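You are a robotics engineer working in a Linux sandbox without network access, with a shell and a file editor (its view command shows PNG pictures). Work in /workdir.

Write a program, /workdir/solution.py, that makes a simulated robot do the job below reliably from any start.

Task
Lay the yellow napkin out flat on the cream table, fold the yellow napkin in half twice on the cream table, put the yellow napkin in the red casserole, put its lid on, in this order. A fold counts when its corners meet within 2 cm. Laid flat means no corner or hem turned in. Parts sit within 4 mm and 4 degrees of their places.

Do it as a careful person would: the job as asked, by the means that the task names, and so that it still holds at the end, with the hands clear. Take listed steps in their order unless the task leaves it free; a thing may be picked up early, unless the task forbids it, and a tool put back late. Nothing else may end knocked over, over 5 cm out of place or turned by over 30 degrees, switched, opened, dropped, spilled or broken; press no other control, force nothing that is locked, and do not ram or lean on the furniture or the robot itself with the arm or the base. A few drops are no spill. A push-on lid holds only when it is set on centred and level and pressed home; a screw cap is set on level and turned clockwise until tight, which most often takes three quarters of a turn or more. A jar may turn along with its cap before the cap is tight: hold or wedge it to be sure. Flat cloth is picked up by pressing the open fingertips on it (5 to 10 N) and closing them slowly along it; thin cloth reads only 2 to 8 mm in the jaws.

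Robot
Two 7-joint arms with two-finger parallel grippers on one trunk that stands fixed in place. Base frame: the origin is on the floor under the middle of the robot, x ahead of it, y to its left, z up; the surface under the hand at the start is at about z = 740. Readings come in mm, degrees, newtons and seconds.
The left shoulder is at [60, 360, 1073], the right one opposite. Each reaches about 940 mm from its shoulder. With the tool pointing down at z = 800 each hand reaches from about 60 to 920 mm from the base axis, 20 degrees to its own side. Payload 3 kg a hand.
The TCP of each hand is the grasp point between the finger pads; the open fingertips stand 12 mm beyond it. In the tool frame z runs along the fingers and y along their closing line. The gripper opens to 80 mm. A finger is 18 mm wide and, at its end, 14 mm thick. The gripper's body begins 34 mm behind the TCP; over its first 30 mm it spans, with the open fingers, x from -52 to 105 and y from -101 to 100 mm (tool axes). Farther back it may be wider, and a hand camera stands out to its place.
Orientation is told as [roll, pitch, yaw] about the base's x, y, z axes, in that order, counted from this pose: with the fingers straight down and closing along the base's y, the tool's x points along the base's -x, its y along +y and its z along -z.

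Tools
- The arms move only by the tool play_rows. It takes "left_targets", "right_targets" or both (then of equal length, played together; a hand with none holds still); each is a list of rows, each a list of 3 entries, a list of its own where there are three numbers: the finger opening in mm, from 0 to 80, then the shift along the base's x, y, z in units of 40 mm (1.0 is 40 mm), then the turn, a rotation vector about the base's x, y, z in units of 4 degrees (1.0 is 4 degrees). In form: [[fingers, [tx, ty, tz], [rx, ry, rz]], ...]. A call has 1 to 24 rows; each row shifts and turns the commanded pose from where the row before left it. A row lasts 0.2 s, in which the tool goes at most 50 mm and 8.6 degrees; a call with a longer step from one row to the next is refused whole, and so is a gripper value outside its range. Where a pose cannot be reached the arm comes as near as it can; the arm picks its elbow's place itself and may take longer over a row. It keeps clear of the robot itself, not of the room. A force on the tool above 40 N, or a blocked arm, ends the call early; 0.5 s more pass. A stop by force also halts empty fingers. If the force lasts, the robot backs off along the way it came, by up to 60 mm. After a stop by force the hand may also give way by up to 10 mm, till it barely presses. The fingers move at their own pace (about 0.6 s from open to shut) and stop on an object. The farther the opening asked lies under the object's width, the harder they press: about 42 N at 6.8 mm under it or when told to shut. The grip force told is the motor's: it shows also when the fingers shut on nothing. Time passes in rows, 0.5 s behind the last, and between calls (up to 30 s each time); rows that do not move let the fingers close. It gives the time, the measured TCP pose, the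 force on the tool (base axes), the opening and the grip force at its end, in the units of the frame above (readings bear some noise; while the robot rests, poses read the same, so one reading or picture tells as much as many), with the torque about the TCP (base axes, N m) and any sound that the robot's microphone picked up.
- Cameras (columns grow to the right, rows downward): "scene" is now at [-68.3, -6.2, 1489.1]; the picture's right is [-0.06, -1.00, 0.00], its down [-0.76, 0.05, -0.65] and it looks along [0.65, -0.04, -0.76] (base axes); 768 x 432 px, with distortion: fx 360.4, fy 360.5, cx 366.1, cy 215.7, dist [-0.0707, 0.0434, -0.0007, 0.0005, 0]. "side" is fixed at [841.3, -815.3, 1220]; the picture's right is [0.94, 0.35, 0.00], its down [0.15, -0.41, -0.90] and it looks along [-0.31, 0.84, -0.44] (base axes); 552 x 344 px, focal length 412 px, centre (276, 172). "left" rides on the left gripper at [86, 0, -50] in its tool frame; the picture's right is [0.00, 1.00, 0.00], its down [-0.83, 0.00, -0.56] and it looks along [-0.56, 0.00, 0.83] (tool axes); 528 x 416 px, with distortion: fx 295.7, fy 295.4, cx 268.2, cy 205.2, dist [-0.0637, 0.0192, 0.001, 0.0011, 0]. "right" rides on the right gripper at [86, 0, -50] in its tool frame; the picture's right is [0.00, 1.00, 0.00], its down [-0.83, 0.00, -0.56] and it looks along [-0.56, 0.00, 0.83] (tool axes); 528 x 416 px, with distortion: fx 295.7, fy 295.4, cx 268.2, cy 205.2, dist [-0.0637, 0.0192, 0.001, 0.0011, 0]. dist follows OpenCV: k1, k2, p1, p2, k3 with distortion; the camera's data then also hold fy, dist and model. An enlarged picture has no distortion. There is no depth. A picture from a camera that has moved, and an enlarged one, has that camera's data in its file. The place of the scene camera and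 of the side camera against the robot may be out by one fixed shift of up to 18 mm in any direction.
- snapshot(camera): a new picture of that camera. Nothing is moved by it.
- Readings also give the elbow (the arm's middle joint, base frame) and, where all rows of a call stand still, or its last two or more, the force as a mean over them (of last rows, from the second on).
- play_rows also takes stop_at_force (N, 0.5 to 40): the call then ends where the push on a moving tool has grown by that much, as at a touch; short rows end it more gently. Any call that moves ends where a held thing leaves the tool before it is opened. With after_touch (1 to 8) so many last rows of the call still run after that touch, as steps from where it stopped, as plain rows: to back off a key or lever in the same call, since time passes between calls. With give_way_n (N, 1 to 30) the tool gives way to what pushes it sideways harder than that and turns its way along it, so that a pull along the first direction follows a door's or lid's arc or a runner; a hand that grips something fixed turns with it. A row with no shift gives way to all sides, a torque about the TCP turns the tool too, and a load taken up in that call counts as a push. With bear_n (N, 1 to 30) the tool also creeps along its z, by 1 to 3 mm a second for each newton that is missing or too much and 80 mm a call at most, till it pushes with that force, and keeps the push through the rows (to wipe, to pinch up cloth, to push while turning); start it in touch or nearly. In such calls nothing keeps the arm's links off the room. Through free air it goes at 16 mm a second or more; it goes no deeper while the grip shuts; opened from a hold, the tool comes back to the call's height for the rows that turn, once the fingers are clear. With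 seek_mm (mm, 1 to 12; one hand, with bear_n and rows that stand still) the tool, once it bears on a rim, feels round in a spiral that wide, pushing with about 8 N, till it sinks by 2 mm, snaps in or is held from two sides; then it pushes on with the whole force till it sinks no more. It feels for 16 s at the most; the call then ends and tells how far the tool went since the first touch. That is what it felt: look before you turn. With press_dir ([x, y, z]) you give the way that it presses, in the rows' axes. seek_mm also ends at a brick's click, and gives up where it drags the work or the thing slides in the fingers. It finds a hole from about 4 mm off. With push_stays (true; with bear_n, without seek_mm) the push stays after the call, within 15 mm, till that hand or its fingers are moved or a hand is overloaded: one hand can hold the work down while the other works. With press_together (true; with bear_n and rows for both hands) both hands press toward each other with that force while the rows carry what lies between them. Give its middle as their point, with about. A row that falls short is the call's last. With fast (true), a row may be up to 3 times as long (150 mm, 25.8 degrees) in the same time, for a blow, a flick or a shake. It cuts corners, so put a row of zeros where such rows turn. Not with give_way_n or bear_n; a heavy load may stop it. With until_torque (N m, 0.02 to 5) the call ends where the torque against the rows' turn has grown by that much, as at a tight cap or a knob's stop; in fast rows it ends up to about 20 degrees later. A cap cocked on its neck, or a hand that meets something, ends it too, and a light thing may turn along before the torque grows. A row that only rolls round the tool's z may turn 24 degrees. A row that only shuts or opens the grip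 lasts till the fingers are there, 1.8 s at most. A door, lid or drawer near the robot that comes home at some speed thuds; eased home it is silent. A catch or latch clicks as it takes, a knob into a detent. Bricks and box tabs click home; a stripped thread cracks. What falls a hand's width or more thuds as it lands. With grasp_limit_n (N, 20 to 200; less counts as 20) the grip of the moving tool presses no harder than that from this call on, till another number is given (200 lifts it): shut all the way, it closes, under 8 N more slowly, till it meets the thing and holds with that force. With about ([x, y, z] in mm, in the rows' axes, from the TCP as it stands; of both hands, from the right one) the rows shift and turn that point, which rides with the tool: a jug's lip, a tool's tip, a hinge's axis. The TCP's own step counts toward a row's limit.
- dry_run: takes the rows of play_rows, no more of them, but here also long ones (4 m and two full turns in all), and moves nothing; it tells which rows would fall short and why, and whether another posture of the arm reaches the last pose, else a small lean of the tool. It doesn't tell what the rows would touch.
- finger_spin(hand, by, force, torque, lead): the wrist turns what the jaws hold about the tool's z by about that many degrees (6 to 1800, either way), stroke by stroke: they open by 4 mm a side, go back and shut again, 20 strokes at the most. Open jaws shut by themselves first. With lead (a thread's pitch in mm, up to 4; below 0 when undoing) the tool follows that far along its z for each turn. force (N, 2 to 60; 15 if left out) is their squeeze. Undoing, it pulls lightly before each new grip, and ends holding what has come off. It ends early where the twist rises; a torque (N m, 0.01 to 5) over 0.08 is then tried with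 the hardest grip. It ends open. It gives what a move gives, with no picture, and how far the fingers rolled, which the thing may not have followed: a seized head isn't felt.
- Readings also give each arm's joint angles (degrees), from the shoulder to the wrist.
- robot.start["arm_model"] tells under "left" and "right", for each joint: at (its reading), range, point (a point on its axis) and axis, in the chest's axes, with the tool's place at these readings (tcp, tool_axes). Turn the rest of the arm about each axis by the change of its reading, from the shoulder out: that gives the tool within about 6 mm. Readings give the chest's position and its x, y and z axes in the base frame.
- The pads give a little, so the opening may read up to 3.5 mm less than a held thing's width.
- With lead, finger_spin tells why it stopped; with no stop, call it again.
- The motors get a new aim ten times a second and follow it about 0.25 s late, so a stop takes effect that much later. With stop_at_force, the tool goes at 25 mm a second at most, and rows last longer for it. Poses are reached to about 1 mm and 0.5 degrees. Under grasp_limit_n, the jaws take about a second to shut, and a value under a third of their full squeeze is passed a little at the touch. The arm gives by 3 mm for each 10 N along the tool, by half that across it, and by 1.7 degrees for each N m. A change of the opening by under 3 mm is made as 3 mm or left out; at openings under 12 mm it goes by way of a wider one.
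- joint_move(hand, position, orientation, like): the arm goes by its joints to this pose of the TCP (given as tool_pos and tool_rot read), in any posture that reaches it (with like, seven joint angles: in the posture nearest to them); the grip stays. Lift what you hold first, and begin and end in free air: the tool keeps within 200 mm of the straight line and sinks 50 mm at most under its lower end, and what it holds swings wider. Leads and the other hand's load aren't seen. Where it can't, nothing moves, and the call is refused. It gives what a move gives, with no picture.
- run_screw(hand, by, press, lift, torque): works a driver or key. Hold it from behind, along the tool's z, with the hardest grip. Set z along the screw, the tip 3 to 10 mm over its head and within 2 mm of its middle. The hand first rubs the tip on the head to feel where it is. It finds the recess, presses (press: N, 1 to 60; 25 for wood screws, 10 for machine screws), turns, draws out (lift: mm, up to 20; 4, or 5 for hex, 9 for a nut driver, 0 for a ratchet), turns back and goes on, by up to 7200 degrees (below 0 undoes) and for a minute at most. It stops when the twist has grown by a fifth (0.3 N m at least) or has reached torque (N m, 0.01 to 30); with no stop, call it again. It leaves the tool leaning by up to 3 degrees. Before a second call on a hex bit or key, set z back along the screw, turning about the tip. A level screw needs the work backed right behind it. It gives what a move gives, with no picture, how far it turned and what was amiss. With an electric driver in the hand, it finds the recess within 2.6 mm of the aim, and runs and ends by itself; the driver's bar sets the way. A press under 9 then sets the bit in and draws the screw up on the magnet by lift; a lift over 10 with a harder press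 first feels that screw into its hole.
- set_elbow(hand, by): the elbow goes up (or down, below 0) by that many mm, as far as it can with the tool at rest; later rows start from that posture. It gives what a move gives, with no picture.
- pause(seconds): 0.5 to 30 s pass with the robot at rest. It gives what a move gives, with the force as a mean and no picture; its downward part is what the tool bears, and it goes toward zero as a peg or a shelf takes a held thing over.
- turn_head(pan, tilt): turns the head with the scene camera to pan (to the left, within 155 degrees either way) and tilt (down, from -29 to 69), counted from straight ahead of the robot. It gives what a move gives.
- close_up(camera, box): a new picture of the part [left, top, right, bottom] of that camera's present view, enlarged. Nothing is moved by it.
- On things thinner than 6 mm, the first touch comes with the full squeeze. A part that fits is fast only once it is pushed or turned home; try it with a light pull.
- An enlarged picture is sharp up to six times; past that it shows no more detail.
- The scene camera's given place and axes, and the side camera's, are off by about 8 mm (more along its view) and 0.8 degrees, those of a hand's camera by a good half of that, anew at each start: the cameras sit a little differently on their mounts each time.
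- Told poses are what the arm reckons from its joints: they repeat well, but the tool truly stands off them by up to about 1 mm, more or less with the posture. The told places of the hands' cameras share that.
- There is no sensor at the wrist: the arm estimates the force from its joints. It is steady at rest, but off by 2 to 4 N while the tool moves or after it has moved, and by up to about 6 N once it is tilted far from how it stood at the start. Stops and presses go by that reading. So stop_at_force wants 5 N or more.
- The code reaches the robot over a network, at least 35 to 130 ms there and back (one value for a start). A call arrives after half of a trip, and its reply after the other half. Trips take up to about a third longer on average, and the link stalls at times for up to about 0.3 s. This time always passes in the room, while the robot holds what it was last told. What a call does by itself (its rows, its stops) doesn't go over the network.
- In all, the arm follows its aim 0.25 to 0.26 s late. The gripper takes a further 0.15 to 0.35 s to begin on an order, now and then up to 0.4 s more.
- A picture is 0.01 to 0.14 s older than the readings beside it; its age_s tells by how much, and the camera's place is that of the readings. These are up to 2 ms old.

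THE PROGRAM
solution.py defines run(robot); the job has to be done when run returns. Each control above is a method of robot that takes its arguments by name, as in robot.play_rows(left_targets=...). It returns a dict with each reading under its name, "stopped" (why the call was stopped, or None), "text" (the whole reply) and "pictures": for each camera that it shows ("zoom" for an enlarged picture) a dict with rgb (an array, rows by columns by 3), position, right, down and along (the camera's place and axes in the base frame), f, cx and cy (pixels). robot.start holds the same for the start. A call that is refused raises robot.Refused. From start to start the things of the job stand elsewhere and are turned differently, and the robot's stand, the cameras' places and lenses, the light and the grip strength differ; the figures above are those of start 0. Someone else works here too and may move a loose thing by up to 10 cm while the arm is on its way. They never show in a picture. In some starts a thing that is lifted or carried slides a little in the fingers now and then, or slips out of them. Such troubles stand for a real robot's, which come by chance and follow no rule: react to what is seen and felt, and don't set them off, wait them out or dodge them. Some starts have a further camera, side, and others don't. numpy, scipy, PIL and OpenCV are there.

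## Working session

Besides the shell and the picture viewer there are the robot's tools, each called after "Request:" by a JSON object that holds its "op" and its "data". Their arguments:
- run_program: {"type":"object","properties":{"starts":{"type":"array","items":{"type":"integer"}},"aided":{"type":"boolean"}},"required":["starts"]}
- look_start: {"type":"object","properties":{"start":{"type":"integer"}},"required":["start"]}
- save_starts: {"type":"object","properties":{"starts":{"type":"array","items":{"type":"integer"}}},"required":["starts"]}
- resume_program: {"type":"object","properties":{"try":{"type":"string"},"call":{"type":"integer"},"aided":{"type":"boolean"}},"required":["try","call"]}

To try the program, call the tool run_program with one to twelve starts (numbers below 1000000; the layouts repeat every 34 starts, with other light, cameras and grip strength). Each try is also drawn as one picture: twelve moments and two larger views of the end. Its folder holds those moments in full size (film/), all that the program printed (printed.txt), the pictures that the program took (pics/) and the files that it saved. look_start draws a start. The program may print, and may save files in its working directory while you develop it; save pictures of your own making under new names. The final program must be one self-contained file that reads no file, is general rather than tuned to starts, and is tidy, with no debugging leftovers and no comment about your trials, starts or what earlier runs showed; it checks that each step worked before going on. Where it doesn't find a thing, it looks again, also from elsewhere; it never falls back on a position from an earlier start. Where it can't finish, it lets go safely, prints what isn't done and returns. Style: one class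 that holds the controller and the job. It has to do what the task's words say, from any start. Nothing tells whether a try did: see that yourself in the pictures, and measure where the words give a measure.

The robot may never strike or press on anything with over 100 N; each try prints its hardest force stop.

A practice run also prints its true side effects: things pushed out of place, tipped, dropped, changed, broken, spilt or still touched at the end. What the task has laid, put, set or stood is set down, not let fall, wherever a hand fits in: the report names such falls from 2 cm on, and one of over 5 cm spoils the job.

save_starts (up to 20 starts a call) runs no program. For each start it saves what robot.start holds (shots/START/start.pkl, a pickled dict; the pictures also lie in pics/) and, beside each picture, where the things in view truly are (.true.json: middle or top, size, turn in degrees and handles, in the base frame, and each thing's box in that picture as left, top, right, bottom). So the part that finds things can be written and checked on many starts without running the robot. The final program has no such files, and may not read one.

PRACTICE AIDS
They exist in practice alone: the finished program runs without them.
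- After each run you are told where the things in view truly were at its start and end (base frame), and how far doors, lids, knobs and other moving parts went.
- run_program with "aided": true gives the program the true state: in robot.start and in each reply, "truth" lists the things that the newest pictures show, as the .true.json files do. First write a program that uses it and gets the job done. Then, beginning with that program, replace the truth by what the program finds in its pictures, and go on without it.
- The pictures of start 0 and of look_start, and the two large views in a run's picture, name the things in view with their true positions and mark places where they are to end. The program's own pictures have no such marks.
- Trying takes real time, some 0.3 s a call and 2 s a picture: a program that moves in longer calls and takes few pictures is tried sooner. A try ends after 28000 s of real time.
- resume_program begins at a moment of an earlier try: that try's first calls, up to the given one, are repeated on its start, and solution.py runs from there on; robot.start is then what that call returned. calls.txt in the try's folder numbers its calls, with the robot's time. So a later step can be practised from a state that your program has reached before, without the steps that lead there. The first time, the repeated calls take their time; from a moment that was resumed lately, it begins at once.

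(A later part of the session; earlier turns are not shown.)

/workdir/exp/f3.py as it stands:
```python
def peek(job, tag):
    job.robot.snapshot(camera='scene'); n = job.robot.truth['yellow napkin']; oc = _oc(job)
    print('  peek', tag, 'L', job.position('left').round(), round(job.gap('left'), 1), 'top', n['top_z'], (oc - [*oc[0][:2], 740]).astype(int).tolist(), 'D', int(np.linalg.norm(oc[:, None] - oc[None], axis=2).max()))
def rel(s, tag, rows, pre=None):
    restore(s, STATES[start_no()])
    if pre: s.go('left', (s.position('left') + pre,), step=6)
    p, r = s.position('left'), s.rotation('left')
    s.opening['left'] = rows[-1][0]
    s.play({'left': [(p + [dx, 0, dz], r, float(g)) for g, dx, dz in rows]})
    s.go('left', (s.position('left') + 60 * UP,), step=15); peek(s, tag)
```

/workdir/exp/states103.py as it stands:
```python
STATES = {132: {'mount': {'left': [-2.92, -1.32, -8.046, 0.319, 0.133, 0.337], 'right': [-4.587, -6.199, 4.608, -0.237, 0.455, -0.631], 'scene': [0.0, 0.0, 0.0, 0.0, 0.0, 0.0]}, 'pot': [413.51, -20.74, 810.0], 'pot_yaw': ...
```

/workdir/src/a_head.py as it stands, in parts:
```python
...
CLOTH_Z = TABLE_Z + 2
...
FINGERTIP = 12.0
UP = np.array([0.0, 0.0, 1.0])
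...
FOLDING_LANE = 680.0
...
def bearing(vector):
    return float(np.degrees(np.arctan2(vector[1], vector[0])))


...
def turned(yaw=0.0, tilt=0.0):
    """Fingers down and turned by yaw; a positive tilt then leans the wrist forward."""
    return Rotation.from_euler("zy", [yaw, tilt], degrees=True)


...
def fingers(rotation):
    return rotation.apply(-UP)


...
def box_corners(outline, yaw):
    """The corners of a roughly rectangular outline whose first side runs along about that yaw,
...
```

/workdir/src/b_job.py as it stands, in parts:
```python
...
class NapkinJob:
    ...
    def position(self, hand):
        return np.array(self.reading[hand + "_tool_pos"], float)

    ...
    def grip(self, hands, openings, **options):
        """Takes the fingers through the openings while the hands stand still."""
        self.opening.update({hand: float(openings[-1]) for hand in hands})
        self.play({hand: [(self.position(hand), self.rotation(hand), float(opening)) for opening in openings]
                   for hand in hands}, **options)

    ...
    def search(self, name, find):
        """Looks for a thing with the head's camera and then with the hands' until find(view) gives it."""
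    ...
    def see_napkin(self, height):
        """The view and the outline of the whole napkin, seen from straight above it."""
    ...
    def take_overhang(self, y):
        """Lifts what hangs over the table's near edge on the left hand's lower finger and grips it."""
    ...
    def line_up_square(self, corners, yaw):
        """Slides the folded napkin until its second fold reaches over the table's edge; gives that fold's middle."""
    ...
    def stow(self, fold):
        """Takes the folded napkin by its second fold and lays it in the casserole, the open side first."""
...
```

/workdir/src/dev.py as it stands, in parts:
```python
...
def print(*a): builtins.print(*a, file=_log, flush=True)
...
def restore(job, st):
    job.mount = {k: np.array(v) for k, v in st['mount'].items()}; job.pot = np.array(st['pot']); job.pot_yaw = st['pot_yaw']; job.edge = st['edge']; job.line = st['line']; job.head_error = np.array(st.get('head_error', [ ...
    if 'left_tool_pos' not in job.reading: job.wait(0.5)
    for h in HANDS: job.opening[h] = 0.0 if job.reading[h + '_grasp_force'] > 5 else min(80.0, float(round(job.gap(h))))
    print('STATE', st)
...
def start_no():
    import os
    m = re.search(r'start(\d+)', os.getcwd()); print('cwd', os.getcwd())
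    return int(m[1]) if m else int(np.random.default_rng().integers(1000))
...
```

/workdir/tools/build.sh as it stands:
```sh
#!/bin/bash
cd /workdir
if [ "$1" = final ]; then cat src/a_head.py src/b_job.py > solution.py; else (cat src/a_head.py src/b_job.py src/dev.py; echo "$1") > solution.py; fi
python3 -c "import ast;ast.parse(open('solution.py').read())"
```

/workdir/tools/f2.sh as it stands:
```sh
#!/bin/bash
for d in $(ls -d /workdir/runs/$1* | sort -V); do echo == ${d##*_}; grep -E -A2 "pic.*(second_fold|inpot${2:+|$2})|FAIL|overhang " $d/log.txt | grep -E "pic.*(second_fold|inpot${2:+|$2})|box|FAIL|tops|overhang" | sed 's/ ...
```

```bash
cd /workdir && tools/f2.sh 103 line_up_strip | cut -c1-170 | head -170
```

```text
== start132
  pic 22 line_up_strip top 756 pair 8 all 287 oc [[515,614,741],[510,614,742],[229,617,723],[232,612,717]]
  box [[241,612],[515,612],[511,759],[245,761]] [274. 147. 266. 150.] 0.98
take_overhang 114 236  gaps 2.1 79.8
  pic 23 second_fold top 759 pair 12 all 18 oc [[515,614,741],[510,614,742],[506,619,743],[498,610,744]]
  box [[362,603],[516,609],[512,763],[362,757]] [154. 154. 149. 154.] 0.947
  tops [18]
  overhang 28.0 32.4 -0.6
take_overhang 131 272  gaps 2.9 79.8
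  pic 26 inpot top 771 pair 12 all 18 oc [[338,-81,749],[344,-91,749],[350,-94,751],[343,-91,754]]
  box [[336,-95],[491,-103],[483,44],[339,58]] [155. 147. 144. 152.] 0.947
== start138
  pic 22 line_up_strip top 755 pair 7 all 290 oc [[518,611,741],[514,614,742],[229,615,723],[232,612,717]]
  box [[242,610],[519,612],[513,760],[246,760]] [276. 148. 267. 150.] 0.983
take_overhang 114 239  gaps 2.2 80.0
  pic 23 second_fold top 757 pair 8 all 12 oc [[518,611,741],[514,614,742],[511,621,743],[508,614,743]]
  box [[370,602],[520,611],[518,769],[364,756]] [151. 158. 154. 154.] 0.946
  tops [13]
  overhang 26.9 30.7 0.4
take_overhang 131 274  gaps 3.4 80.0
  pic 26 inpot top 769 pair 12 all 16 oc [[340,-83,749],[348,-92,749],[351,-93,750],[348,-94,757]]
  box [[342,-95],[496,-99],[487,50],[337,57]] [154. 149. 150. 153.] 0.952
== start140
  pic 22 line_up_strip top 756 pair 7 all 295 oc [[521,603,741],[516,605,742],[227,617,730],[230,614,724]]
  box [[234,615],[522,604],[521,751],[240,763]] [289. 148. 282. 148.] 0.973
take_overhang 114 240  gaps 2.2 79.9
  pic 23 second_fold top 760 pair 13 all 25 oc [[521,603,741],[517,605,742],[509,603,742],[497,598,745]]
  box [[366,600],[523,599],[524,752],[374,753]] [157. 153. 150. 153.] 0.956
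  tops [21]
FAIL second_fold 121 255 RuntimeError("the fold's corners do not meet")
FAIL lay_flat 204 431 RuntimeError('the napkin does not lie flat')
FAIL first_fold 285 605 RuntimeError("the fold's corners do not meet")
FAIL first_fold 401 863 RuntimeError("the fold's corners do not meet")
  pic 71 line_up_strip top 755 pair 8 all 294 oc [[520,612,741],[226,614,728],[227,612,720],[513,611,741]]
  box [[227,612],[521,611],[517,760],[249,763]] [294. 149. 269. 153.] 0.977
take_overhang 494 1070  gaps 2.2 79.9
  pic 72 second_fold top 761 pair 7 all 8 oc [[520,611,741],[516,616,743],[513,614,743],[513,611,741]]
  box [[367,602],[521,610],[521,764],[369,756]] [155. 153. 153. 154.] 0.983
  tops [7]
  overhang 28.3 32.2 0.9
take_overhang 511 1107  gaps 3.0 79.9
  pic 75 inpot top 778 pair 17 all 19 oc [[345,-96,749],[350,-97,751],[346,-94,752],[349,-78,749]]
  box [[346,-96],[493,-102],[488,49],[344,59]] [148. 151. 144. 155.] 0.988
== start141
  pic 22 line_up_strip top 755 pair 7 all 291 oc [[517,612,743],[512,614,743],[227,616,725],[230,611,721]]
  box [[241,614],[518,612],[515,759],[245,762]] [277. 147. 270. 148.] 0.989
take_overhang 114 236  gaps 2.4 79.9
  pic 23 second_fold top 760 pair 13 all 21 oc [[517,612,741],[512,614,742],[508,613,742],[497,607,745]]
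  box [[364,603],[519,607],[515,761],[366,757]] [155. 154. 149. 155.] 0.95
  tops [20]
FAIL second_fold 121 252 RuntimeError("the fold's corners do not meet")
  pic 43 line_up_strip top 756 pair 12 all 296 oc [[525,605,741],[515,612,742],[232,619,729],[230,615,725]]
  box [[238,617],[526,608],[518,757],[232,767]] [287. 149. 286. 151.] 0.957
take_overhang 267 540  gaps 2.4 79.7
  pic 44 second_fold top 763 pair 11 all 12 oc [[525,605,741],[515,612,742],[515,609,743],[513,603,743]]
  box [[372,604],[522,602],[536,757],[380,760]] [150. 156. 156. 157.] 0.958
  tops [12]
  overhang 28.1 33.5 0.9
take_overhang 284 576  gaps 3.6 79.7
  pic 47 inpot top 773 pair 8 all 9 oc [[344,-181,749],[350,-186,749],[349,-187,750],[347,-189,751]]
  box [[348,-189],[497,-194],[485,-43],[334,-37]] [149. 151. 152. 153.] 0.951
== start142
  pic 22 line_up_strip top 755 pair 6 all 287 oc [[513,596,741],[508,599,742],[228,620,722],[228,616,718]]
  box [[242,615],[516,594],[521,742],[243,763]] [275. 149. 279. 148.] 0.972
  pic 23 line_up_strip top 754 pair 7 all 290 oc [[517,611,741],[511,614,742],[227,616,726],[228,612,722]]
  box [[238,613],[520,609],[516,758],[245,759]] [282. 149. 271. 146.] 0.979
take_overhang 120 246  gaps 2.0 79.9
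  pic 24 second_fold top 764 pair 10 all 13 oc [[518,611,741],[514,614,742],[513,612,743],[507,604,743]]
  box [[372,599],[519,601],[525,758],[373,755]] [147. 157. 152. 156.] 0.956
  tops [13]
  overhang 27.4 31.5 -0.2
take_overhang 137 282  gaps 3.1 79.9
  pic 27 inpot top 782 pair 10 all 15 oc [[350,-82,749],[359,-91,749],[354,-90,749],[351,-94,758]]
  box [[350,-97],[502,-92],[482,56],[330,51]] [151. 149. 152. 149.] 0.958
== start144
FAIL draw_in 183 328 RuntimeError('the napkin is nowhere to be seen')
== start150
  pic 22 line_up_strip top 755 pair 7 all 291 oc [[521,613,741],[516,614,742],[230,613,727],[232,608,722]]
  box [[245,610],[524,612],[516,760],[247,758]] [279. 148. 269. 148.] 0.991
take_overhang 114 234  gaps 2.2 79.7
  pic 23 second_fold top 762 pair 5 all 9 oc [[521,613,741],[516,614,742],[517,617,742],[514,609,743]]
  box [[374,602],[521,609],[529,761],[373,757]] [147. 153. 156. 155.] 0.971
  tops [9]
  overhang 28.2 32.7 -0.0
take_overhang 131 269  gaps 3.2 79.7
  pic 26 inpot top 782 pair 7 all 11 oc [[352,-184,749],[356,-190,749],[354,-192,750],[350,-195,751]]
  box [[353,-196],[502,-194],[481,-47],[331,-46]] [149. 149. 150. 151.] 0.965
== start151
  pic 22 line_up_strip top 755 pair 6 all 288 oc [[517,612,741],[513,613,742],[230,615,723],[231,610,719]]
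  box [[245,609],[520,611],[514,759],[246,758]] [275. 148. 268. 149.] 0.99
take_overhang 114 244  gaps 2.3 80.0
  pic 23 second_fold top 762 pair 8 all 10 oc [[516,612,741],[512,612,742],[515,620,742],[511,611,743]]
  box [[371,600],[519,611],[521,765],[369,756]] [149. 154. 152. 157.] 0.973
  tops [10]
  overhang 26.2 32.1 0.0
take_overhang 131 278  gaps 3.1 80.0
  pic 26 inpot top 771 pair 5 all 9 oc [[347,-83,749],[348,-87,749],[352,-87,750],[348,-92,751]]
  box [[348,-92],[499,-92],[484,58],[334,57]] [151. 151. 151. 150.] 0.963
== start152
  pic 22 line_up_strip top 758 pair 12 all 302 oc [[530,602,742],[523,599,742],[229,626,736],[233,615,736]]
  box [[228,617],[534,598],[536,746],[233,762]] [307. 148. 304. 145.] 0.959
  pic 23 line_up_strip top 758 pair 12 all 297 oc [[525,608,742],[519,605,742],[229,625,730],[232,614,732]]
  box [[234,618],[529,604],[530,752],[224,761]] [296. 147. 306. 144.] 0.965
  pic 24 line_up_strip top 758 pair 12 all 296 oc [[523,613,742],[517,610,742],[227,621,729],[231,610,730]]
  box [[234,614],[528,610],[524,758],[219,757]] [294. 148. 305. 144.] 0.96
take_overhang 126 263  gaps 2.3 79.8
  pic 25 second_fold top 762 pair 15 all 22 oc [[524,613,742],[518,610,742],[522,617,744],[505,603,743]]
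  box [[372,601],[527,604],[526,758],[376,754]] [155. 154. 150. 153.] 0.949
  tops [19]
  overhang 29.3 32.1 -0.2
take_overhang 143 299  gaps 3.0 79.8
  pic 28 inpot top 771 pair 10 all 19 oc [[347,22,749],[352,14,749],[357,6,752],[343,15,751]]
  box [[345,8],[494,-6],[494,148],[345,161]] [150. 153. 149. 153.] 0.961
== start153
  pic 23 line_up_strip top 756 pair 8 all 289 oc [[517,616,741],[513,615,742],[228,616,725],[232,611,720]]
  box [[242,612],[521,614],[512,761],[245,760]] [279. 147. 267. 148.] 0.981
take_overhang 116 234  gaps 2.2 79.9
  pic 24 second_fold top 761 pair 6 all 9 oc [[517,616,741],[513,615,741],[514,619,742],[510,611,744]]
  box [[372,604],[519,611],[523,766],[367,758]] [147. 155. 156. 154.] 0.963
  tops [10]
  overhang 27.0 31.7 -0.6
take_overhang 133 270  gaps 3.1 79.9
  pic 27 inpot top 774 pair 9 all 16 oc [[343,-79,749],[346,-87,749],[350,-88,750],[347,-93,755]]
  box [[344,-93],[495,-98],[484,53],[337,52]] [151. 152. 147. 146.] 0.965
== start154
  pic 22 line_up_strip top 755 pair 9 all 290 oc [[517,603,741],[508,605,742],[228,618,723],[229,615,721]]
  box [[240,616],[520,602],[518,751],[244,763]] [280. 148. 274. 147.] 0.976
  pic 23 line_up_strip top 755 pair 8 all 291 oc [[517,608,741],[509,610,742],[227,616,724],[228,612,722]]
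  box [[238,614],[520,607],[515,756],[244,760]] [282. 149. 271. 146.] 0.979
take_overhang 120 254  gaps 2.6 80.1
  pic 24 second_fold top 760 pair 14 all 22 oc [[517,608,741],[509,610,742],[508,609,742],[496,603,745]]
  box [[363,600],[521,603],[517,757],[369,754]] [158. 154. 148. 155.] 0.947
  tops [22]
FAIL second_fold 127 269 RuntimeError("the fold's corners do not meet")
  pic 47 line_up_strip top 755 pair 6 all 300 oc [[225,620,737],[521,608,747],[525,605,743],[229,619,736]]
  box [[224,618],[525,606],[536,757],[229,765]] [302. 152. 307. 147.] 0.977
take_overhang 271 549  gaps 2.2 79.6
  pic 48 second_fold top 765 pair 9 all 17 oc [[519,606,743],[523,606,742],[527,605,741],[510,605,744]]
  box [[375,597],[526,604],[536,756],[381,760]] [152. 152. 155. 163.] 0.979
  tops [24]
FAIL second_fold 278 564 RuntimeError("the fold's corners do not meet")
  pic 71 line_up_strip top 755 pair 4 all 290 oc [[223,617,724],[512,608,745],[512,607,741],[224,618,723]]
  box [[227,616],[513,606],[525,758],[226,764]] [287. 153. 299. 148.] 0.97
  pic 72 line_up_strip top 755 pair 4 all 290 oc [[223,617,724],[512,608,745],[512,607,741],[224,618,723]]
  box [[227,615],[513,606],[525,758],[227,763]] [287. 152. 298. 148.] 0.972
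  pic 73 line_up_strip top 755 pair 4 all 292 oc [[223,615,727],[514,612,745],[514,610,741],[223,617,726]]
  box [[226,616],[515,609],[524,762],[227,762]] [289. 153. 297. 147.] 0.974
take_overhang 471 964  gaps 2.6 80.1
  pic 74 second_fold top 766 pair 5 all 9 oc [[512,610,745],[515,612,743],[514,611,741],[507,610,746]]
  box [[366,599],[516,609],[525,761],[371,763]] [150. 152. 154. 164.] 0.969
  tops [17]
  overhang 26.6 29.0 -0.3
take_overhang 488 1000  gaps 3.1 80.1
  pic 77 inpot top 776 pair 24 all 31 oc [[350,-95,753],[352,-91,751],[344,-71,749],[373,-80,752]]
  box [[349,-95],[497,-81],[485,59],[346,66]] [149. 141. 139. 162.] 1.007
== start155
  pic 22 line_up_strip top 756 pair 9 all 295 oc [[526,614,741],[518,617,742],[231,617,728],[232,612,727]]
  box [[237,614],[528,614],[517,764],[244,762]] [290. 150. 274. 148.] 0.974
take_overhang 114 249  gaps 2.3 79.5
  pic 23 second_fold top 765 pair 8 all 12 oc [[526,614,741],[518,617,742],[521,617,743],[515,610,744]]
  box [[376,605],[525,608],[530,764],[377,760]] [149. 156. 154. 155.] 0.973
  tops [12]
  overhang 26.6 33.3 0.2
take_overhang 131 285  gaps 3.3 79.5
  pic 26 inpot top 773 pair 9 all 13 oc [[344,16,749],[353,13,749],[354,8,750],[350,5,752]]
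  box [[345,5],[501,8],[480,160],[331,153]] [156. 153. 149. 150.] 0.954
```

```bash
cd /workdir && diff exp/b_job_100.py src/b_job.py | head -90; tools/f2.sh 100 | grep -E "==|pic|FAIL" | cut -c1-150
```

```text
259c259
<         self.grip(["left"], [gap] * 3, bear_n=5.5)
---
>         self.grip(["left"], [gap] * 3, bear_n=7.5)
261c261
<             self.go("left", (at(place, self.position("left")[2]), turned(yaw)), step=20, turn=4, bear_n=5.5)
---
>             self.go("left", (at(place, self.position("left")[2]), turned(yaw)), step=20, turn=4, bear_n=7.5)
442,443c442,443
<         self.carry([station(far - 10, 1000, 0), station(far - 90, 915, 0), station(self.edge + 60, 820, 0.6),
<                     station(self.edge - 15, 778, 1)], step=20)
---
>         self.carry([station(far - 10, 1000, 0), station(far - 90, 915, 0), station(self.edge + 88, 820, 0.6),
>                     station(self.edge + 14, 778, 1)], step=20)
491,492c491,493
<     def see_folded(self, height, sides):
<         """The folded napkin's corners, anticlockwise from the near right one, and its yaw."""
---
>     def see_folded(self, height, sides, meetings):
>         """The folded napkin's corners, anticlockwise from the near right one, and its yaw.
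>         The meetings number those of its corners at which the napkin's own have to meet."""
494c495
<         _, outline = self.see_napkin(height)
---
>         view, outline = self.see_napkin(height)
496c497,500
<         if not folded_to(outline, corners, sides):
---
>         tops = [stripe_corner(view, corners[k], heading(yaw + 90 * k), heading(yaw + 90 * k + 90), 24)[0]
>                 for k in meetings]
>         print('  tops', [round(span(top, corners[k])) for k, top in zip(meetings, tops)])
>         if not folded_to(outline, corners, sides) or max(map(span, tops, corners[meetings])) > 19:
502c506
<         right, left = corners[:2].mean(axis=0), corners[2:].mean(axis=0)
---
>         right, left = (ends.mean(axis=0) + [2.5, 0, 0] for ends in (corners[:2], corners[2:]))
525c529
<         return self.see_folded(330, [(136, 158), (282, 318), (136, 158), (282, 308)])
---
>         return self.see_folded(330, [(136, 158), (282, 318), (136, 158), (282, 308)], [0, 3])
531c535
<         goal = self.edge + (open_side + span(corners[1], corners[2])) / 2 - OVERHANG
---
>         goal = self.edge + open_side - OVERHANG
533c537
<                    [([self.edge + 230, y - 90], 55), ([self.edge + 170, y], 90), ([goal - 172, y], 90)], 80)
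---
>                    [([self.edge + 230, y - 90], 55), ([self.edge + 170, y], 90), ([goal - 174, y], 90)], 80)
535,538c539,542
<         for _ in range(5):
<             near, far, far_fold, _ = box_corners(self.see_napkin(350)[1], 0)[0]
<             end, yaw = (far + far_fold) / 2, bearing(far - near)
<             if abs(yaw) < 3 and abs(end[0] - goal) < 4:
---
>         for _ in range(6):
>             near, far, _, _ = box_corners(self.see_napkin(350)[1], 0)[0]
>             yaw = bearing(far - near)
>             if abs(yaw) < 2.5 and abs(far[0] - goal) < 4:
540c544
<             self.slide(end - 146 * heading(yaw) - 6 * heading(yaw + 90), yaw + 90, [([goal - 147, y], 90)], 80)
---
>             self.slide(far - 148 * heading(yaw) + 68 * heading(yaw + 90), yaw + 90, [([goal - 149, y], 90)], 80)
558c562,565
<         return self.see_folded(280, [(138, 161), (138, 160), (136, 164), (138, 174)])
---
>         corners, yaw = self.see_folded(280, [(132, 156), (138, 161), (136, 164), (138, 174)], [1])
>         if span(corners[1], far) > 14:
>             raise RuntimeError("the upper half reaches past the lower one")
>         return corners, yaw
566c573,588
<     def stow(self, corners, yaw):
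---
>     def line_up_square(self, corners, yaw):
>         """Slides the folded napkin until its second fold reaches over the table's edge; gives that fold's middle."""
>         goal = self.edge - 30
>         fold = corners[[1, 2]].mean(axis=0) - 152 * heading(yaw)
>         self.napkin = np.array([goal + 90, FOLDING_LANE, CLOTH_Z])
>         for _ in range(4):
>             self.slide(fold + 95 * heading(yaw), yaw, [([goal + 95, FOLDING_LANE], 0)], 60)
>             _, outline = self.see_napkin(300)
>             corners, yaw = box_corners(outline, 0)
>             fold = corners[[0, 3]].mean(axis=0)
>             print('  overhang', self.edge - fold[0], self.edge - outline[:, 0].min(), yaw)
>             if abs(fold[0] - goal) < 5 and abs(yaw) < 6:
>                 return fold
>         raise RuntimeError("the napkin's fold does not lie along the table's edge")
> 
>     def stow(self, fold):
568,574c590
<         y = FOLDING_LANE
== start138
  pic 25 second_fold top 763 pair 5 all 9 oc [[521,612,741],[517,613,742],[518,616,742],[515,608,743]]
  pic 28 inpot top 769 pair 10 all 20 oc [[343,-80,749],[351,-86,750],[356,-95,751],[348,-94,752]]
== start139
  pic 24 second_fold top 757 pair 7 all 10 oc [[519,614,741],[517,615,742],[512,618,743],[510,611,744]]
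  pic 27 inpot top 770 pair 14 all 17 oc [[343,-131,749],[352,-145,749],[353,-142,750],[347,-144,751]]
== start140
  pic 25 second_fold top 762 pair 16 all 24 oc [[523,607,741],[519,607,742],[514,606,742],[501,597,745]]
  pic 28 inpot top 773 pair 7 all 13 oc [[336,-81,749],[343,-87,749],[346,-90,750],[339,-87,752]]
== start141
  pic 23 second_fold top 771 pair 5 all 8 oc [[519,611,741],[515,614,742],[514,617,743],[515,610,744]]
FAIL second_fold 121 249 RuntimeError("the fold's corners do not meet")
FAIL first_fold 255 527 RuntimeError("the fold's corners do not meet")
  pic 69 second_fold top 757 pair 13 all 16 oc [[518,618,746],[520,630,743],[512,622,755],[511,617,745]]
  pic 72 inpot top 770 pair 13 all 14 oc [[342,-196,750],[343,-196,750],[341,-193,755],[347,-183,749]]
== start142
  pic 23 second_fold top 770 pair 6 all 10 oc [[515,609,741],[512,611,742],[519,612,742],[516,603,741]]
  pic 26 inpot top 774 pair 37 all 41 oc [[331,-40,749],[351,-72,749],[353,-75,749],[348,-73,750]]
== start143
  pic 23 second_fold top 758 pair 9 all 11 oc [[519,612,741],[517,612,742],[514,617,743],[509,609,744]]
  pic 26 inpot top 770 pair 11 all 18 oc [[341,-180,749],[349,-187,749],[354,-192,751],[344,-191,752]]
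== start144
  pic 24 second_fold top 766 pair 13 all 16 oc [[525,611,741],[519,613,742],[523,609,743],[512,602,744]]
  pic 27 inpot top 771 pair 8 all 14 oc [[344,-28,749],[355,-37,749],[349,-37,749],[343,-36,751]]
== start145
  pic 23 second_fold top 767 pair 9 all 10 oc [[522,614,741],[515,617,742],[518,616,743],[514,608,743]]
  pic 26 inpot top 774 pair 12 all 15 oc [[341,-80,749],[351,-86,749],[351,-89,750],[348,-93,751]]
== start146
  pic 23 second_fold top 758 pair 7 all 9 oc [[517,608,741],[516,608,742],[512,614,743],[509,606,743]]
  pic 26 inpot top 769 pair 12 all 13 oc [[347,-85,749],[353,-95,749],[356,-95,750],[351,-96,751]]
== start147
  pic 23 second_fold top 766 pair 7 all 11 oc [[520,612,741],[515,614,742],[518,620,743],[513,610,744]]
  pic 26 inpot top 771 pair 5 all 7 oc [[343,-79,749],[346,-83,749],[349,-83,750],[343,-85,751]]
== start148
  pic 23 second_fold top 761 pair 5 all 9 oc [[520,616,741],[515,616,742],[517,619,742],[513,611,743]]
  pic 26 inpot top 772 pair 7 all 13 oc [[346,-31,749],[350,-35,749],[353,-42,749],[347,-44,751]]
== start149
  pic 23 second_fold top 757 pair 7 all 9 oc [[570,612,741],[568,612,742],[564,618,743],[562,610,744]]
  pic 26 inpot top 771 pair 13 all 16 oc [[392,-130,749],[398,-145,749],[399,-141,750],[395,-144,752]]
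```

```bash
cd /workdir && sed -n 118,140p runs/103_start138/calls.txt | cut -c1-150; cat exp/states103.py | cut -c1-200 | head -5; cat > exp/f4.py <<'EOF'
def DEV(s):
    restore(s, STATES[start_no()])
    s.napkin = np.array([s.edge + 190, FOLDING_LANE, CLOTH_Z])
    corners, yaw = box_corners(s.see_napkin(280)[1], 0)
    go = s.go
    def each(hand, *ws, **k):
        if 'bear_n' in k: r = go(hand, *ws, **k); peek(s, 'slide'); return r
        for w in ws:
            r = go(hand, w, **k); peek(s, 'go')
        return r
    s.go = each
    s.stow(s.line_up_square(corners, yaw))
EOF
tools/build.sh "$(cat exp/states103.py exp/f4.py)"
```

```text
118 249.4 s play_rows
119 250.9 s pause
120 254.7 s play_rows
121 254.7 s snapshot
122 256.9 s play_rows
123 258.0 s play_rows
124 260.2 s play_rows
125 261.1 s play_rows
126 263.1 s play_rows
127 263.1 s snapshot
128 268.5 s play_rows
129 270.4 s play_rows
130 272.2 s play_rows
131 274.3 s play_rows
132 278.6 s play_rows
133 282.4 s play_rows
134 283.6 s turn_head
135 283.6 s snapshot
136 286.3 s play_rows
137 287.8 s pause
138 293.1 s play_rows
139 296.1 s play_rows
140 297.8 s play_rows
STATES = {132: {'mount': {'left': [-2.92, -1.32, -8.046, 0.319, 0.133, 0.337], 'right': [-4.587, -6.199, 4.608, -0.237, 0.455, -0.631], 'scene': [0.0, 0.0, 0.0, 0.0, 0.0, 0.0]}, 'pot': [413.51, -20.74
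```

Request:
{"op": "resume_program", "data": {"try": "103_start138", "call": 121, "aided": true}}

```text
start 138: the program ran to its end; ended at 317 s after 84 calls; force stops 0; side effects: none; picture: runs/118_start138/film.png
truly, at the start (base frame, mm): yellow napkin middle [682.0, -289.0, 746.0], its own corners [[610.0, -296.0, 741.0], [518.0, -404.0, 743.0], [688.0, -223.0, 748.0], [869.0, -205.0, 749.0]], 54% lying open; cream table top [647.0, 345.0, 740.0], turned -90.0 degrees; hot box top [415.0, -20.0, 748.0], turned -90.0 degrees; red casserole lid middle [730.0, 27.0, 763.0], turned 17.0 degrees; red casserole middle [415.0, -20.0, 775.0], turned -90.0 degrees
truly, at the end (base frame, mm): yellow napkin middle [416.0, -21.0, 752.0], its own corners [[340.0, -84.0, 749.0], [348.0, -93.0, 749.0], [352.0, -93.0, 750.0], [348.0, -94.0, 758.0]], 27% lying open; cream table top [647.0, 345.0, 740.0], turned -90.0 degrees; hot box top [415.0, -20.0, 748.0], turned -90.0 degrees; red casserole lid middle [730.0, 27.0, 763.0], turned 17.0 degrees; red casserole middle [415.0, -20.0, 775.0], turned -90.0 degrees
```

```bash
cd /workdir && grep -E "peek|overhang|FAIL" runs/118_start138/log.txt | cut -c1-170
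```

```text
  peek 4 go all 12 L [461. 688. 850.] 60.0 oc0 [518, 611, 741] rel [[-4, 3, 1], [-7, 10, 2], [-10, 3, 2]]
  peek 6 go all 12 L [461. 688. 770.] 60.0 oc0 [518, 611, 741] rel [[-4, 3, 1], [-7, 10, 2], [-10, 3, 2]]
  peek 8 go all 12 L [461. 688. 758.] 60.0 oc0 [518, 611, 741] rel [[-4, 3, 1], [-7, 10, 2], [-10, 3, 2]]
  peek 11 slide all 11 L [319. 680. 755.] 60.0 oc0 [372, 600, 741] rel [[-4, 3, 1], [-6, 10, 2], [-10, 4, 5]]
  peek 13 go all 11 L [318. 680. 797.] 60.0 oc0 [372, 600, 741] rel [[-4, 3, 1], [-6, 10, 2], [-10, 3, 2]]
  peek 15 go all 11 L [318. 680. 880.] 60.0 oc0 [372, 600, 741] rel [[-4, 3, 1], [-6, 10, 2], [-10, 3, 2]]
  peek 17 go all 11 L [368. 681. 959.] 80.0 oc0 [372, 600, 741] rel [[-4, 3, 1], [-6, 10, 2], [-10, 3, 2]]
  overhang 26.76147421635909 30.305793608265247 -0.6128005981445312
  peek 20 go all 11 L [343. 678. 901.] 80.0 oc0 [372, 600, 741] rel [[-4, 3, 1], [-6, 10, 2], [-10, 3, 2]]
  peek 22 go all 11 L [207. 679. 822.] 80.0 oc0 [372, 600, 741] rel [[-4, 3, 1], [-6, 10, 2], [-10, 3, 2]]
  peek 24 go all 11 L [191. 677. 732.] 80.0 oc0 [372, 600, 741] rel [[-4, 3, 1], [-6, 10, 2], [-10, 3, 2]]
  peek 26 go all 11 L [243. 679. 732.] 80.0 oc0 [372, 600, 741] rel [[-4, 3, 1], [-6, 10, 2], [-10, 3, 2]]
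  peek 28 go all 11 L [243. 678. 762.] 80.0 oc0 [372, 600, 741] rel [[-4, 3, 1], [-6, 10, 2], [-10, 3, 2]]
  peek 30 go all 11 L [239. 678. 772.] 56.0 oc0 [372, 600, 741] rel [[-4, 3, 1], [-6, 10, 2], [-10, 3, 2]]
  peek 32 go all 11 L [240. 678. 769.] 48.0 oc0 [372, 600, 741] rel [[-4, 3, 1], [-6, 10, 2], [-10, 3, 2]]
  peek 34 go all 11 L [237. 678. 764.] 40.0 oc0 [372, 600, 741] rel [[-4, 3, 1], [-6, 10, 2], [-10, 3, 2]]
  peek 36 go all 11 L [237. 678. 761.] 32.0 oc0 [372, 600, 741] rel [[-4, 3, 1], [-6, 10, 2], [-10, 3, 2]]
  peek 38 go all 11 L [236. 678. 757.] 24.0 oc0 [372, 600, 741] rel [[-4, 3, 1], [-6, 10, 2], [-10, 3, 2]]
  peek 40 go all 11 L [234. 678. 753.] 16.0 oc0 [372, 600, 741] rel [[-4, 3, 1], [-6, 10, 2], [-10, 3, 2]]
  peek 42 go all 11 L [233. 678. 747.] 3.4 oc0 [372, 600, 741] rel [[-4, 3, 1], [-6, 10, 2], [-10, 3, 2]]
  peek 44 go all 11 L [233. 678. 746.] 3.5 oc0 [372, 600, 741] rel [[-4, 3, 1], [-6, 10, 2], [-10, 3, 2]]
  peek 46 go all 11 L [233. 678. 746.] 3.5 oc0 [372, 600, 741] rel [[-4, 3, 1], [-6, 10, 2], [-10, 3, 2]]
take_overhang 46 287  gaps 3.5 80.0 L [232.7 678.1 746. ] R [ 430.5 -479.9 1059.5]
  peek 48 go all 11 L [262. 679. 803.] 3.2 oc0 [372, 599, 741] rel [[-4, 4, 1], [-6, 10, 2], [-9, 5, 2]]
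  peek 50 go all 35 L [363. 678. 899.] 3.2 oc0 [363, 605, 757] rel [[3, 10, -1], [9, 18, 4], [32, 4, 14]]
  peek 52 go all 44 L [ 469.  499. 1001.] 3.2 oc0 [414, 452, 859] rel [[8, 1, -1], [18, 2, 3], [38, -21, 11]]
  peek 54 go all 50 L [415. 110. 999.] 3.2 oc0 [341, 111, 859] rel [[6, -4, -1], [15, -11, 3], [19, -46, 10]]
  peek 58 go all 48 L [ 415. -103.  980.] 3.2 oc0 [341, -102, 839] rel [[6, -3, -1], [15, -10, 3], [18, -44, 10]]
  peek 61 go all 36 L [ 415. -113.  900.] 3.2 oc0 [344, -90, 760] rel [[5, -6, -1], [12, -10, 3], [-2, -30, 20]]
  peek 63 go all 36 L [ 415. -104.  884.] 3.2 oc0 [339, -86, 749] rel [[7, -16, 0], [15, -30, 0], [7, -35, 5]]
  peek 65 go all 21 L [416. -65. 865.] 3.2 oc0 [341, -93, 749] rel [[9, -12, 0], [13, -11, 1], [8, -20, 0]]
  peek 67 go all 21 L [414. -22. 830.] 3.2 oc0 [341, -92, 749] rel [[9, -12, 0], [12, -11, 1], [8, -19, 4]]
  peek 69 go all 17 L [414.   5. 800.] 3.2 oc0 [341, -88, 749] rel [[8, -10, 0], [12, -10, 1], [8, -13, 8]]
  peek 71 go all 16 L [416.  15. 784.] 3.4 oc0 [339, -84, 749] rel [[9, -9, 0], [13, -9, 1], [9, -10, 9]]
  peek 73 go all 16 L [416.  16. 783.] 16.3 oc0 [339, -84, 749] rel [[9, -9, 0], [13, -9, 1], [9, -10, 9]]
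  peek 75 go all 16 L [416.  16. 783.] 16.3 oc0 [339, -84, 749] rel [[9, -9, 0], [13, -9, 1], [9, -10, 9]]
  peek 77 go all 15 L [415.  47. 783.] 16.3 oc0 [340, -84, 749] rel [[8, -9, 0], [12, -9, 1], [8, -10, 9]]
  peek 79 go all 15 L [414.  48. 850.] 16.3 oc0 [340, -84, 749] rel [[8, -9, 0], [12, -9, 1], [8, -10, 9]]
  peek 81 go all 15 L [414.  48. 880.] 16.3 oc0 [340, -84, 749] rel [[8, -9, 0], [12, -9, 1], [8, -10, 9]]
  peek 83 go all 15 L [470. -20. 998.] 80.0 oc0 [340, -84, 749] rel [[8, -9, 0], [12, -9, 1], [8, -10, 9]]
```

```bash
cd /workdir && for s in 132 140 141 152 154 150; do echo $s $(grep -E "pic.*line_up_strip" runs/103_start$s/log.txt | head -3 | cut -c1-24 | tr '\n' ' ') $(grep -B30 -m1 "line_up_strip" runs/103_start$s/log.txt | grep box | tail -1); done
cat > exp/f5.py <<'EOF'
def fold2(s, near, far, overhang, side=62, extra=0, over=0, height=0.4, twist=0, lateral=0, skew=1.0):
    s.take_overhang(near[1] + side)
    start, end = s.edge - 5, far[0] - overhang - 11 + extra
    th = bearing(far - near)
    arc = []
    for share in np.arange(1, 9) / 8:
        rotation = turned(twist * 2 * th * share) * turned(90, -75 + 105 * share)
        tip = np.array([start + (end - start) * (1 - np.cos(np.pi * share)) / 2 + over * {0.75: 1, 0.875: 1.2}.get(share, 0), near[1] + side + ((far - near)[1] + lateral) * share,
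                        CLOTH_Z + 20 * share + height * (end - start) * np.sin(np.pi * share ** skew)])
        arc.append((tip - FINGERTIP * fingers(rotation), rotation))
    s.go("left", *arc, (tip + (FINGERTIP - 1) * UP, turned(90 + twist * 2 * th)), step=20)
    peek(s, 'held')
    s.grip(["left"], [20, 45, 70, 70])
    s.go("left", (s.position("left") + 60 * UP,), step=15)
    peek(s, 'free')
def variant(s, open_side, stow=False, **k):
    restore(s, STATES[start_no()])
    print('VARIANT', k)
    s.napkin = np.array([s.edge + 125, FOLDING_LANE, CLOTH_Z])
    near, far, _, _ = box_corners(s.see_napkin(350)[1], 0)[0]
    fold2(s, near, far, s.edge + open_side - far[0], **k)
    if stow:
        s.napkin = np.array([far[0] - 70, FOLDING_LANE, CLOTH_Z])
        s.stow(s.line_up_square(*box_corners(s.see_napkin(280)[1], 0)))
        peek(s, 'pot')
EOF
grep -B3 -A1 "^first_fold" runs/103_start141/log.txt | head -6 | cut -c1-150
```

```text
132 pic 22 call 110 line_u box [[361, 247], [508, 252], [508, 556], [361, 547]] [147. 303. 147. 299.] 0.983
140 pic 22 call 110 line_u pic 71 call 490 line_u box [[359, 250], [508, 255], [510, 560], [364, 553]] [149. 305. 147. 303.] 0.98
141 pic 22 call 110 line_u pic 43 call 263 line_u box [[360, 251], [508, 255], [508, 562], [361, 551]] [148. 307. 148. 300.] 0.984
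152 pic 22 call 110 line_u pic 23 call 116 line_u pic 24 call 122 line_u box [[362, 283], [510, 287], [510, 587], [366, 589]] [148. 300. 145. 306.] 0.967
154 pic 22 call 110 line_u pic 23 call 116 line_u pic 47 call 267 line_u box [[363, 247], [512, 256], [507, 560], [361, 550]] [150. 304. 146. 303.] 0.979
150 pic 22 call 110 line_u box [[360, 247], [508, 253], [511, 559], [362, 548]] [148. 306. 150. 301.] 0.971
  pic 21 call 102 first_fold open 0.52 top 756 pair 5 all 295 oc [[362, 253, 743], [364, 257, 743], [363, 547, 744], [359, 548, 741]]
  box [[360, 251], [508, 255], [508, 562], [361, 551]] [148. 307. 148. 300.] 0.984
  tops [9, 2]
first_fold 102 208   q [9, 2, -12, 126, -1, 78, -3] [-12, -27, -5, 148, -3, 59, -16]
  pic 22 call 110 line_up_strip open 0.51 top 755 pair 7 all 291 oc [[517, 612, 743], [512, 614, 743], [227, 616, 725], [230, 611, 721]]
--
```

```bash
cd /workdir && cat > tools/tab2.py <<'EOF'
import re, sys, glob, numpy as np
for run in sys.argv[1:]:
  for d in sorted(glob.glob(f'runs/{run}_*')):
    L = open(d + '/log.txt').read().split('\n')
    edge = [float(re.search(r"'edge': ([\d.]+)", l)[1]) for l in L if l.startswith('STATE')][0]
    st = {}
    for i, l in enumerate(L):
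        m = re.match(r'  pic \d+ call \d+ (\w+) .* all (\d+) oc (.*)', l)
        if not m: continue
        oc = np.array(eval(m[3])); b = re.match(r'  box (\[\[.*\]\]) \[(.*)\]', L[i + 1])
        box = b and np.array(eval(b[1]))
        st[m[1]] = oc, box, int(m[2])
        if m[1] == 'second_fold' and 'first_fold' in st:
            o1, b1, _ = st['first_fold']; o2, b2, _ = st['line_up_strip']
            far = np.argsort(-o2[:, 0])[:2]; near = np.argsort(o2[:, 0])[:2]
            far = far[np.argsort(oc[far, 2], kind='stable')]; near = near[np.argsort(-o2[near, 2], kind='stable')]
            o = oc[[*far, *near]]; rel = o[1:, :2] - o[0, :2]
            Lm = np.linalg.norm(b1[0] - b1[3]); th = np.degrees(np.arctan2(*(b2[1] - b2[0])[::-1]))
            print(d[5:], f'edge {edge:.1f} Lm {Lm:.0f} far-true {b2[1][0] - o2[far, 0].max():+d} far-edge {b2[1][0] - edge:.0f} th {th:+.1f} end-c0 {2 * b2[1][0] - edge - Lm - 11 - o[0, 0]:.0f} nearz {o2[near, 2]}', 'rel', rel.tolist(), 'all', m[2], end=' ')
            nxt = [x for x in L[i:i + 25] if 'inpot' in x]
            print('pot', re.search(r'all (\d+)', nxt[0])[1] if nxt else '-')
EOF
python3 tools/tab2.py 100 103
```

```text
100_start138 edge 253.0 Lm 301 far-true +2 far-edge 270 th +0.0 end-c0 -40 nearz [729 723] rel [[-4, 1], [-3, 4], [-6, -4]] all 9 pot 153
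100_start139 edge 252.5 Lm 299 far-true +1 far-edge 268 th -0.4 end-c0 -42 nearz [726 723] rel [[-2, 1], [-7, 4], [-9, -3]] all 10 pot 147
100_start140 edge 255.0 Lm 304 far-true +4 far-edge 272 th -2.2 end-c0 -39 nearz [735 729] rel [[-4, 0], [-9, -1], [-22, -10]] all 24 pot 153
100_start141 edge 253.5 Lm 299 far-true +1 far-edge 268 th +0.2 end-c0 -40 nearz [727 723] rel [[-4, 3], [-5, 6], [-4, -1]] all 8 pot -
100_start141 edge 253.5 Lm 300 far-true +2 far-edge 266 th +0.8 end-c0 -36 nearz [731 720] rel [[7, 1], [9, 13], [1, 5]] all 16 pot 448
100_start142 edge 253.5 Lm 302 far-true +3 far-edge 268 th -0.4 end-c0 -38 nearz [727 723] rel [[-3, 2], [4, 3], [1, -6]] all 10 pot 141
100_start143 edge 253.5 Lm 300 far-true +2 far-edge 268 th -0.2 end-c0 -42 nearz [726 722] rel [[-2, 0], [-5, 5], [-10, -3]] all 11 pot 141
100_start144 edge 254.0 Lm 304 far-true +3 far-edge 274 th -1.0 end-c0 -38 nearz [732 729] rel [[-6, 2], [-2, -2], [-13, -9]] all 16 pot 146
100_start145 edge 253.5 Lm 303 far-true +2 far-edge 272 th -0.4 end-c0 -40 nearz [728 725] rel [[-7, 3], [-4, 2], [-8, -6]] all 10 pot 141
100_start146 edge 254.5 Lm 299 far-true +3 far-edge 266 th -1.0 end-c0 -42 nearz [726 721] rel [[-1, 0], [-5, 6], [-8, -2]] all 9 pot 140
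100_start147 edge 254.0 Lm 302 far-true +3 far-edge 269 th +0.2 end-c0 -41 nearz [725 723] rel [[-5, 2], [-2, 8], [-7, -2]] all 11 pot 141
100_start148 edge 254.5 Lm 301 far-true +3 far-edge 268 th +0.2 end-c0 -41 nearz [728 723] rel [[-5, 0], [-3, 3], [-7, -5]] all 9 pot 141
100_start149 edge 303.5 Lm 299 far-true +2 far-edge 268 th -0.2 end-c0 -42 nearz [727 722] rel [[-2, 0], [-6, 6], [-8, -2]] all 9 pot 141
103_start132 edge 252.0 Lm 300 far-true +0 far-edge 263 th +0.0 end-c0 -48 nearz [723 717] rel [[-5, 0], [-9, 5], [-17, -4]] all 18 pot 141
103_start138 edge 253.0 Lm 301 far-true +1 far-edge 266 th +0.4 end-c0 -45 nearz [723 717] rel [[-4, 3], [-7, 10], [-10, 3]] all 12 pot 141
103_start140 edge 254.5 Lm 303 far-true +1 far-edge 268 th -2.2 end-c0 -46 nearz [730 724] rel [[-4, 2], [-12, 0], [-24, -5]] all 25 pot -
103_start140 edge 254.5 Lm 302 far-true +1 far-edge 266 th -0.2 end-c0 -46 nearz [728 720] rel [[-7, 0], [-4, 5], [-7, 3]] all 8 pot 521
103_start141 edge 253.0 Lm 300 far-true +1 far-edge 265 th -0.4 end-c0 -45 nearz [725 721] rel [[-5, 2], [-9, 1], [-20, -5]] all 21 pot -
103_start141 edge 253.0 Lm 305 far-true +1 far-edge 273 th -1.8 end-c0 -42 nearz [729 725] rel [[-10, 7], [-10, 4], [-12, -2]] all 12 pot 294
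103_start142 edge 253.5 Lm 301 far-true +3 far-edge 266 th -0.8 end-c0 -44 nearz [726 722] rel [[-4, 3], [-5, 1], [-11, -7]] all 13 pot 147
103_start150 edge 255.0 Lm 301 far-true +3 far-edge 269 th +0.4 end-c0 -40 nearz [727 722] rel [[-5, 1], [-4, 4], [-7, -4]] all 9 pot 141
103_start151 edge 254.0 Lm 300 far-true +3 far-edge 266 th +0.4 end-c0 -41 nearz [723 719] rel [[-4, 0], [-1, 8], [-5, -1]] all 10 pot 141
103_start152 edge 254.5 Lm 306 far-true +5 far-edge 274 th -0.8 end-c0 -40 nearz [730 729] rel [[-6, -3], [-19, -10], [-2, 4]] all 22 pot 153
103_start153 edge 253.0 Lm 301 far-true +4 far-edge 268 th +0.4 end-c0 -40 nearz [725 720] rel [[-4, -1], [-3, 3], [-7, -5]] all 9 pot 143
103_start154 edge 253.0 Lm 303 far-true +3 far-edge 267 th -1.4 end-c0 -44 nearz [724 722] rel [[-8, 2], [-9, 1], [-21, -5]] all 22 pot -
103_start154 edge 253.0 Lm 304 far-true +0 far-edge 272 th -2.3 end-c0 -45 nearz [737 736] rel [[-4, 1], [-8, 1], [-17, 0]] all 17 pot -
103_start154 edge 253.0 Lm 297 far-true +1 far-edge 262 th -1.4 end-c0 -45 nearz [727 726] rel [[1, 1], [-2, -1], [-7, -1]] all 9 pot 498
103_start155 edge 253.5 Lm 306 far-true +2 far-edge 274 th +0.0 end-c0 -41 nearz [728 727] rel [[-8, 3], [-5, 3], [-11, -4]] all 12 pot 141
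```

```bash
cd /workdir && cat > tools/v.sh <<'EOF'
#!/bin/bash
# usage: v.sh 'L, kwargs'
cd /workdir; tools/build.sh "$(cat exp/states103.py exp/f5.py; echo "def DEV(s): variant(s, $1)")"
EOF
chmod +x tools/v.sh; tools/v.sh '303, twist=1, extra=6'
```

```text
(no output)
```

Request:
{"op": "resume_program", "data": {"try": "103_start140", "call": 110, "aided": true}}

```text
start 140: the program ran to its end; ended at 251 s after 12 calls; force stops 0; side effects: none; picture: runs/119_start140/film.png
truly, at the start (base frame, mm): yellow napkin middle [685.0, -290.0, 745.0], its own corners [[603.0, -281.0, 741.0], [506.0, -380.0, 743.0], [699.0, -228.0, 743.0], [880.0, -235.0, 755.0]], 53% lying open; cream table top [647.0, 345.0, 740.0], turned -90.0 degrees; hot box top [415.0, -20.0, 748.0], turned -90.0 degrees; red casserole lid middle [742.0, 46.0, 763.0], turned -30.0 degrees; red casserole middle [415.0, -20.0, 775.0], turned -90.0 degrees
truly, at the end (base frame, mm): yellow napkin middle [450.0, 673.0, 744.0], its own corners [[521.0, 603.0, 741.0], [516.0, 605.0, 742.0], [514.0, 601.0, 742.0], [506.0, 595.0, 746.0]], 28% lying open; cream table top [647.0, 345.0, 740.0], turned -90.0 degrees; hot box top [415.0, -20.0, 748.0], turned -90.0 degrees; red casserole lid middle [742.0, 46.0, 763.0], turned -30.0 degrees
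```

```bash
cd /workdir && cat > tools/last.sh <<'EOF'
#!/bin/bash
cd /workdir; d=$(ls -d runs/* | sort -V | tail -1); echo $d; grep -E "VARIANT|peek|box|FAIL|EXC|Error|overhang" $d/log.txt | cut -c1-160
EOF
chmod +x tools/last.sh; tools/last.sh
```

```text
runs/119_start140
VARIANT {'twist': 1, 'extra': 6}
  box [[234, 615], [523, 603], [522, 751], [240, 763]] [289. 148. 283. 148.] 0.974
take_overhang 6 240  gaps 2.2 79.9 L [234.1 677.3 745.8] R [ 429.9 -480.7 1060.5]
  peek 9 held all 51 L [484. 665. 773.] 2.2 oc0 [521, 603, 741] rel [[-4, 2, 1], [-28, 3, 39], [-34, -1, 38]]
  peek 12 free all 17 L [483. 665. 833.] 70.3 oc0 [521, 603, 741] rel [[-5, 2, 1], [-7, -2, 1], [-15, -8, 5]]
```

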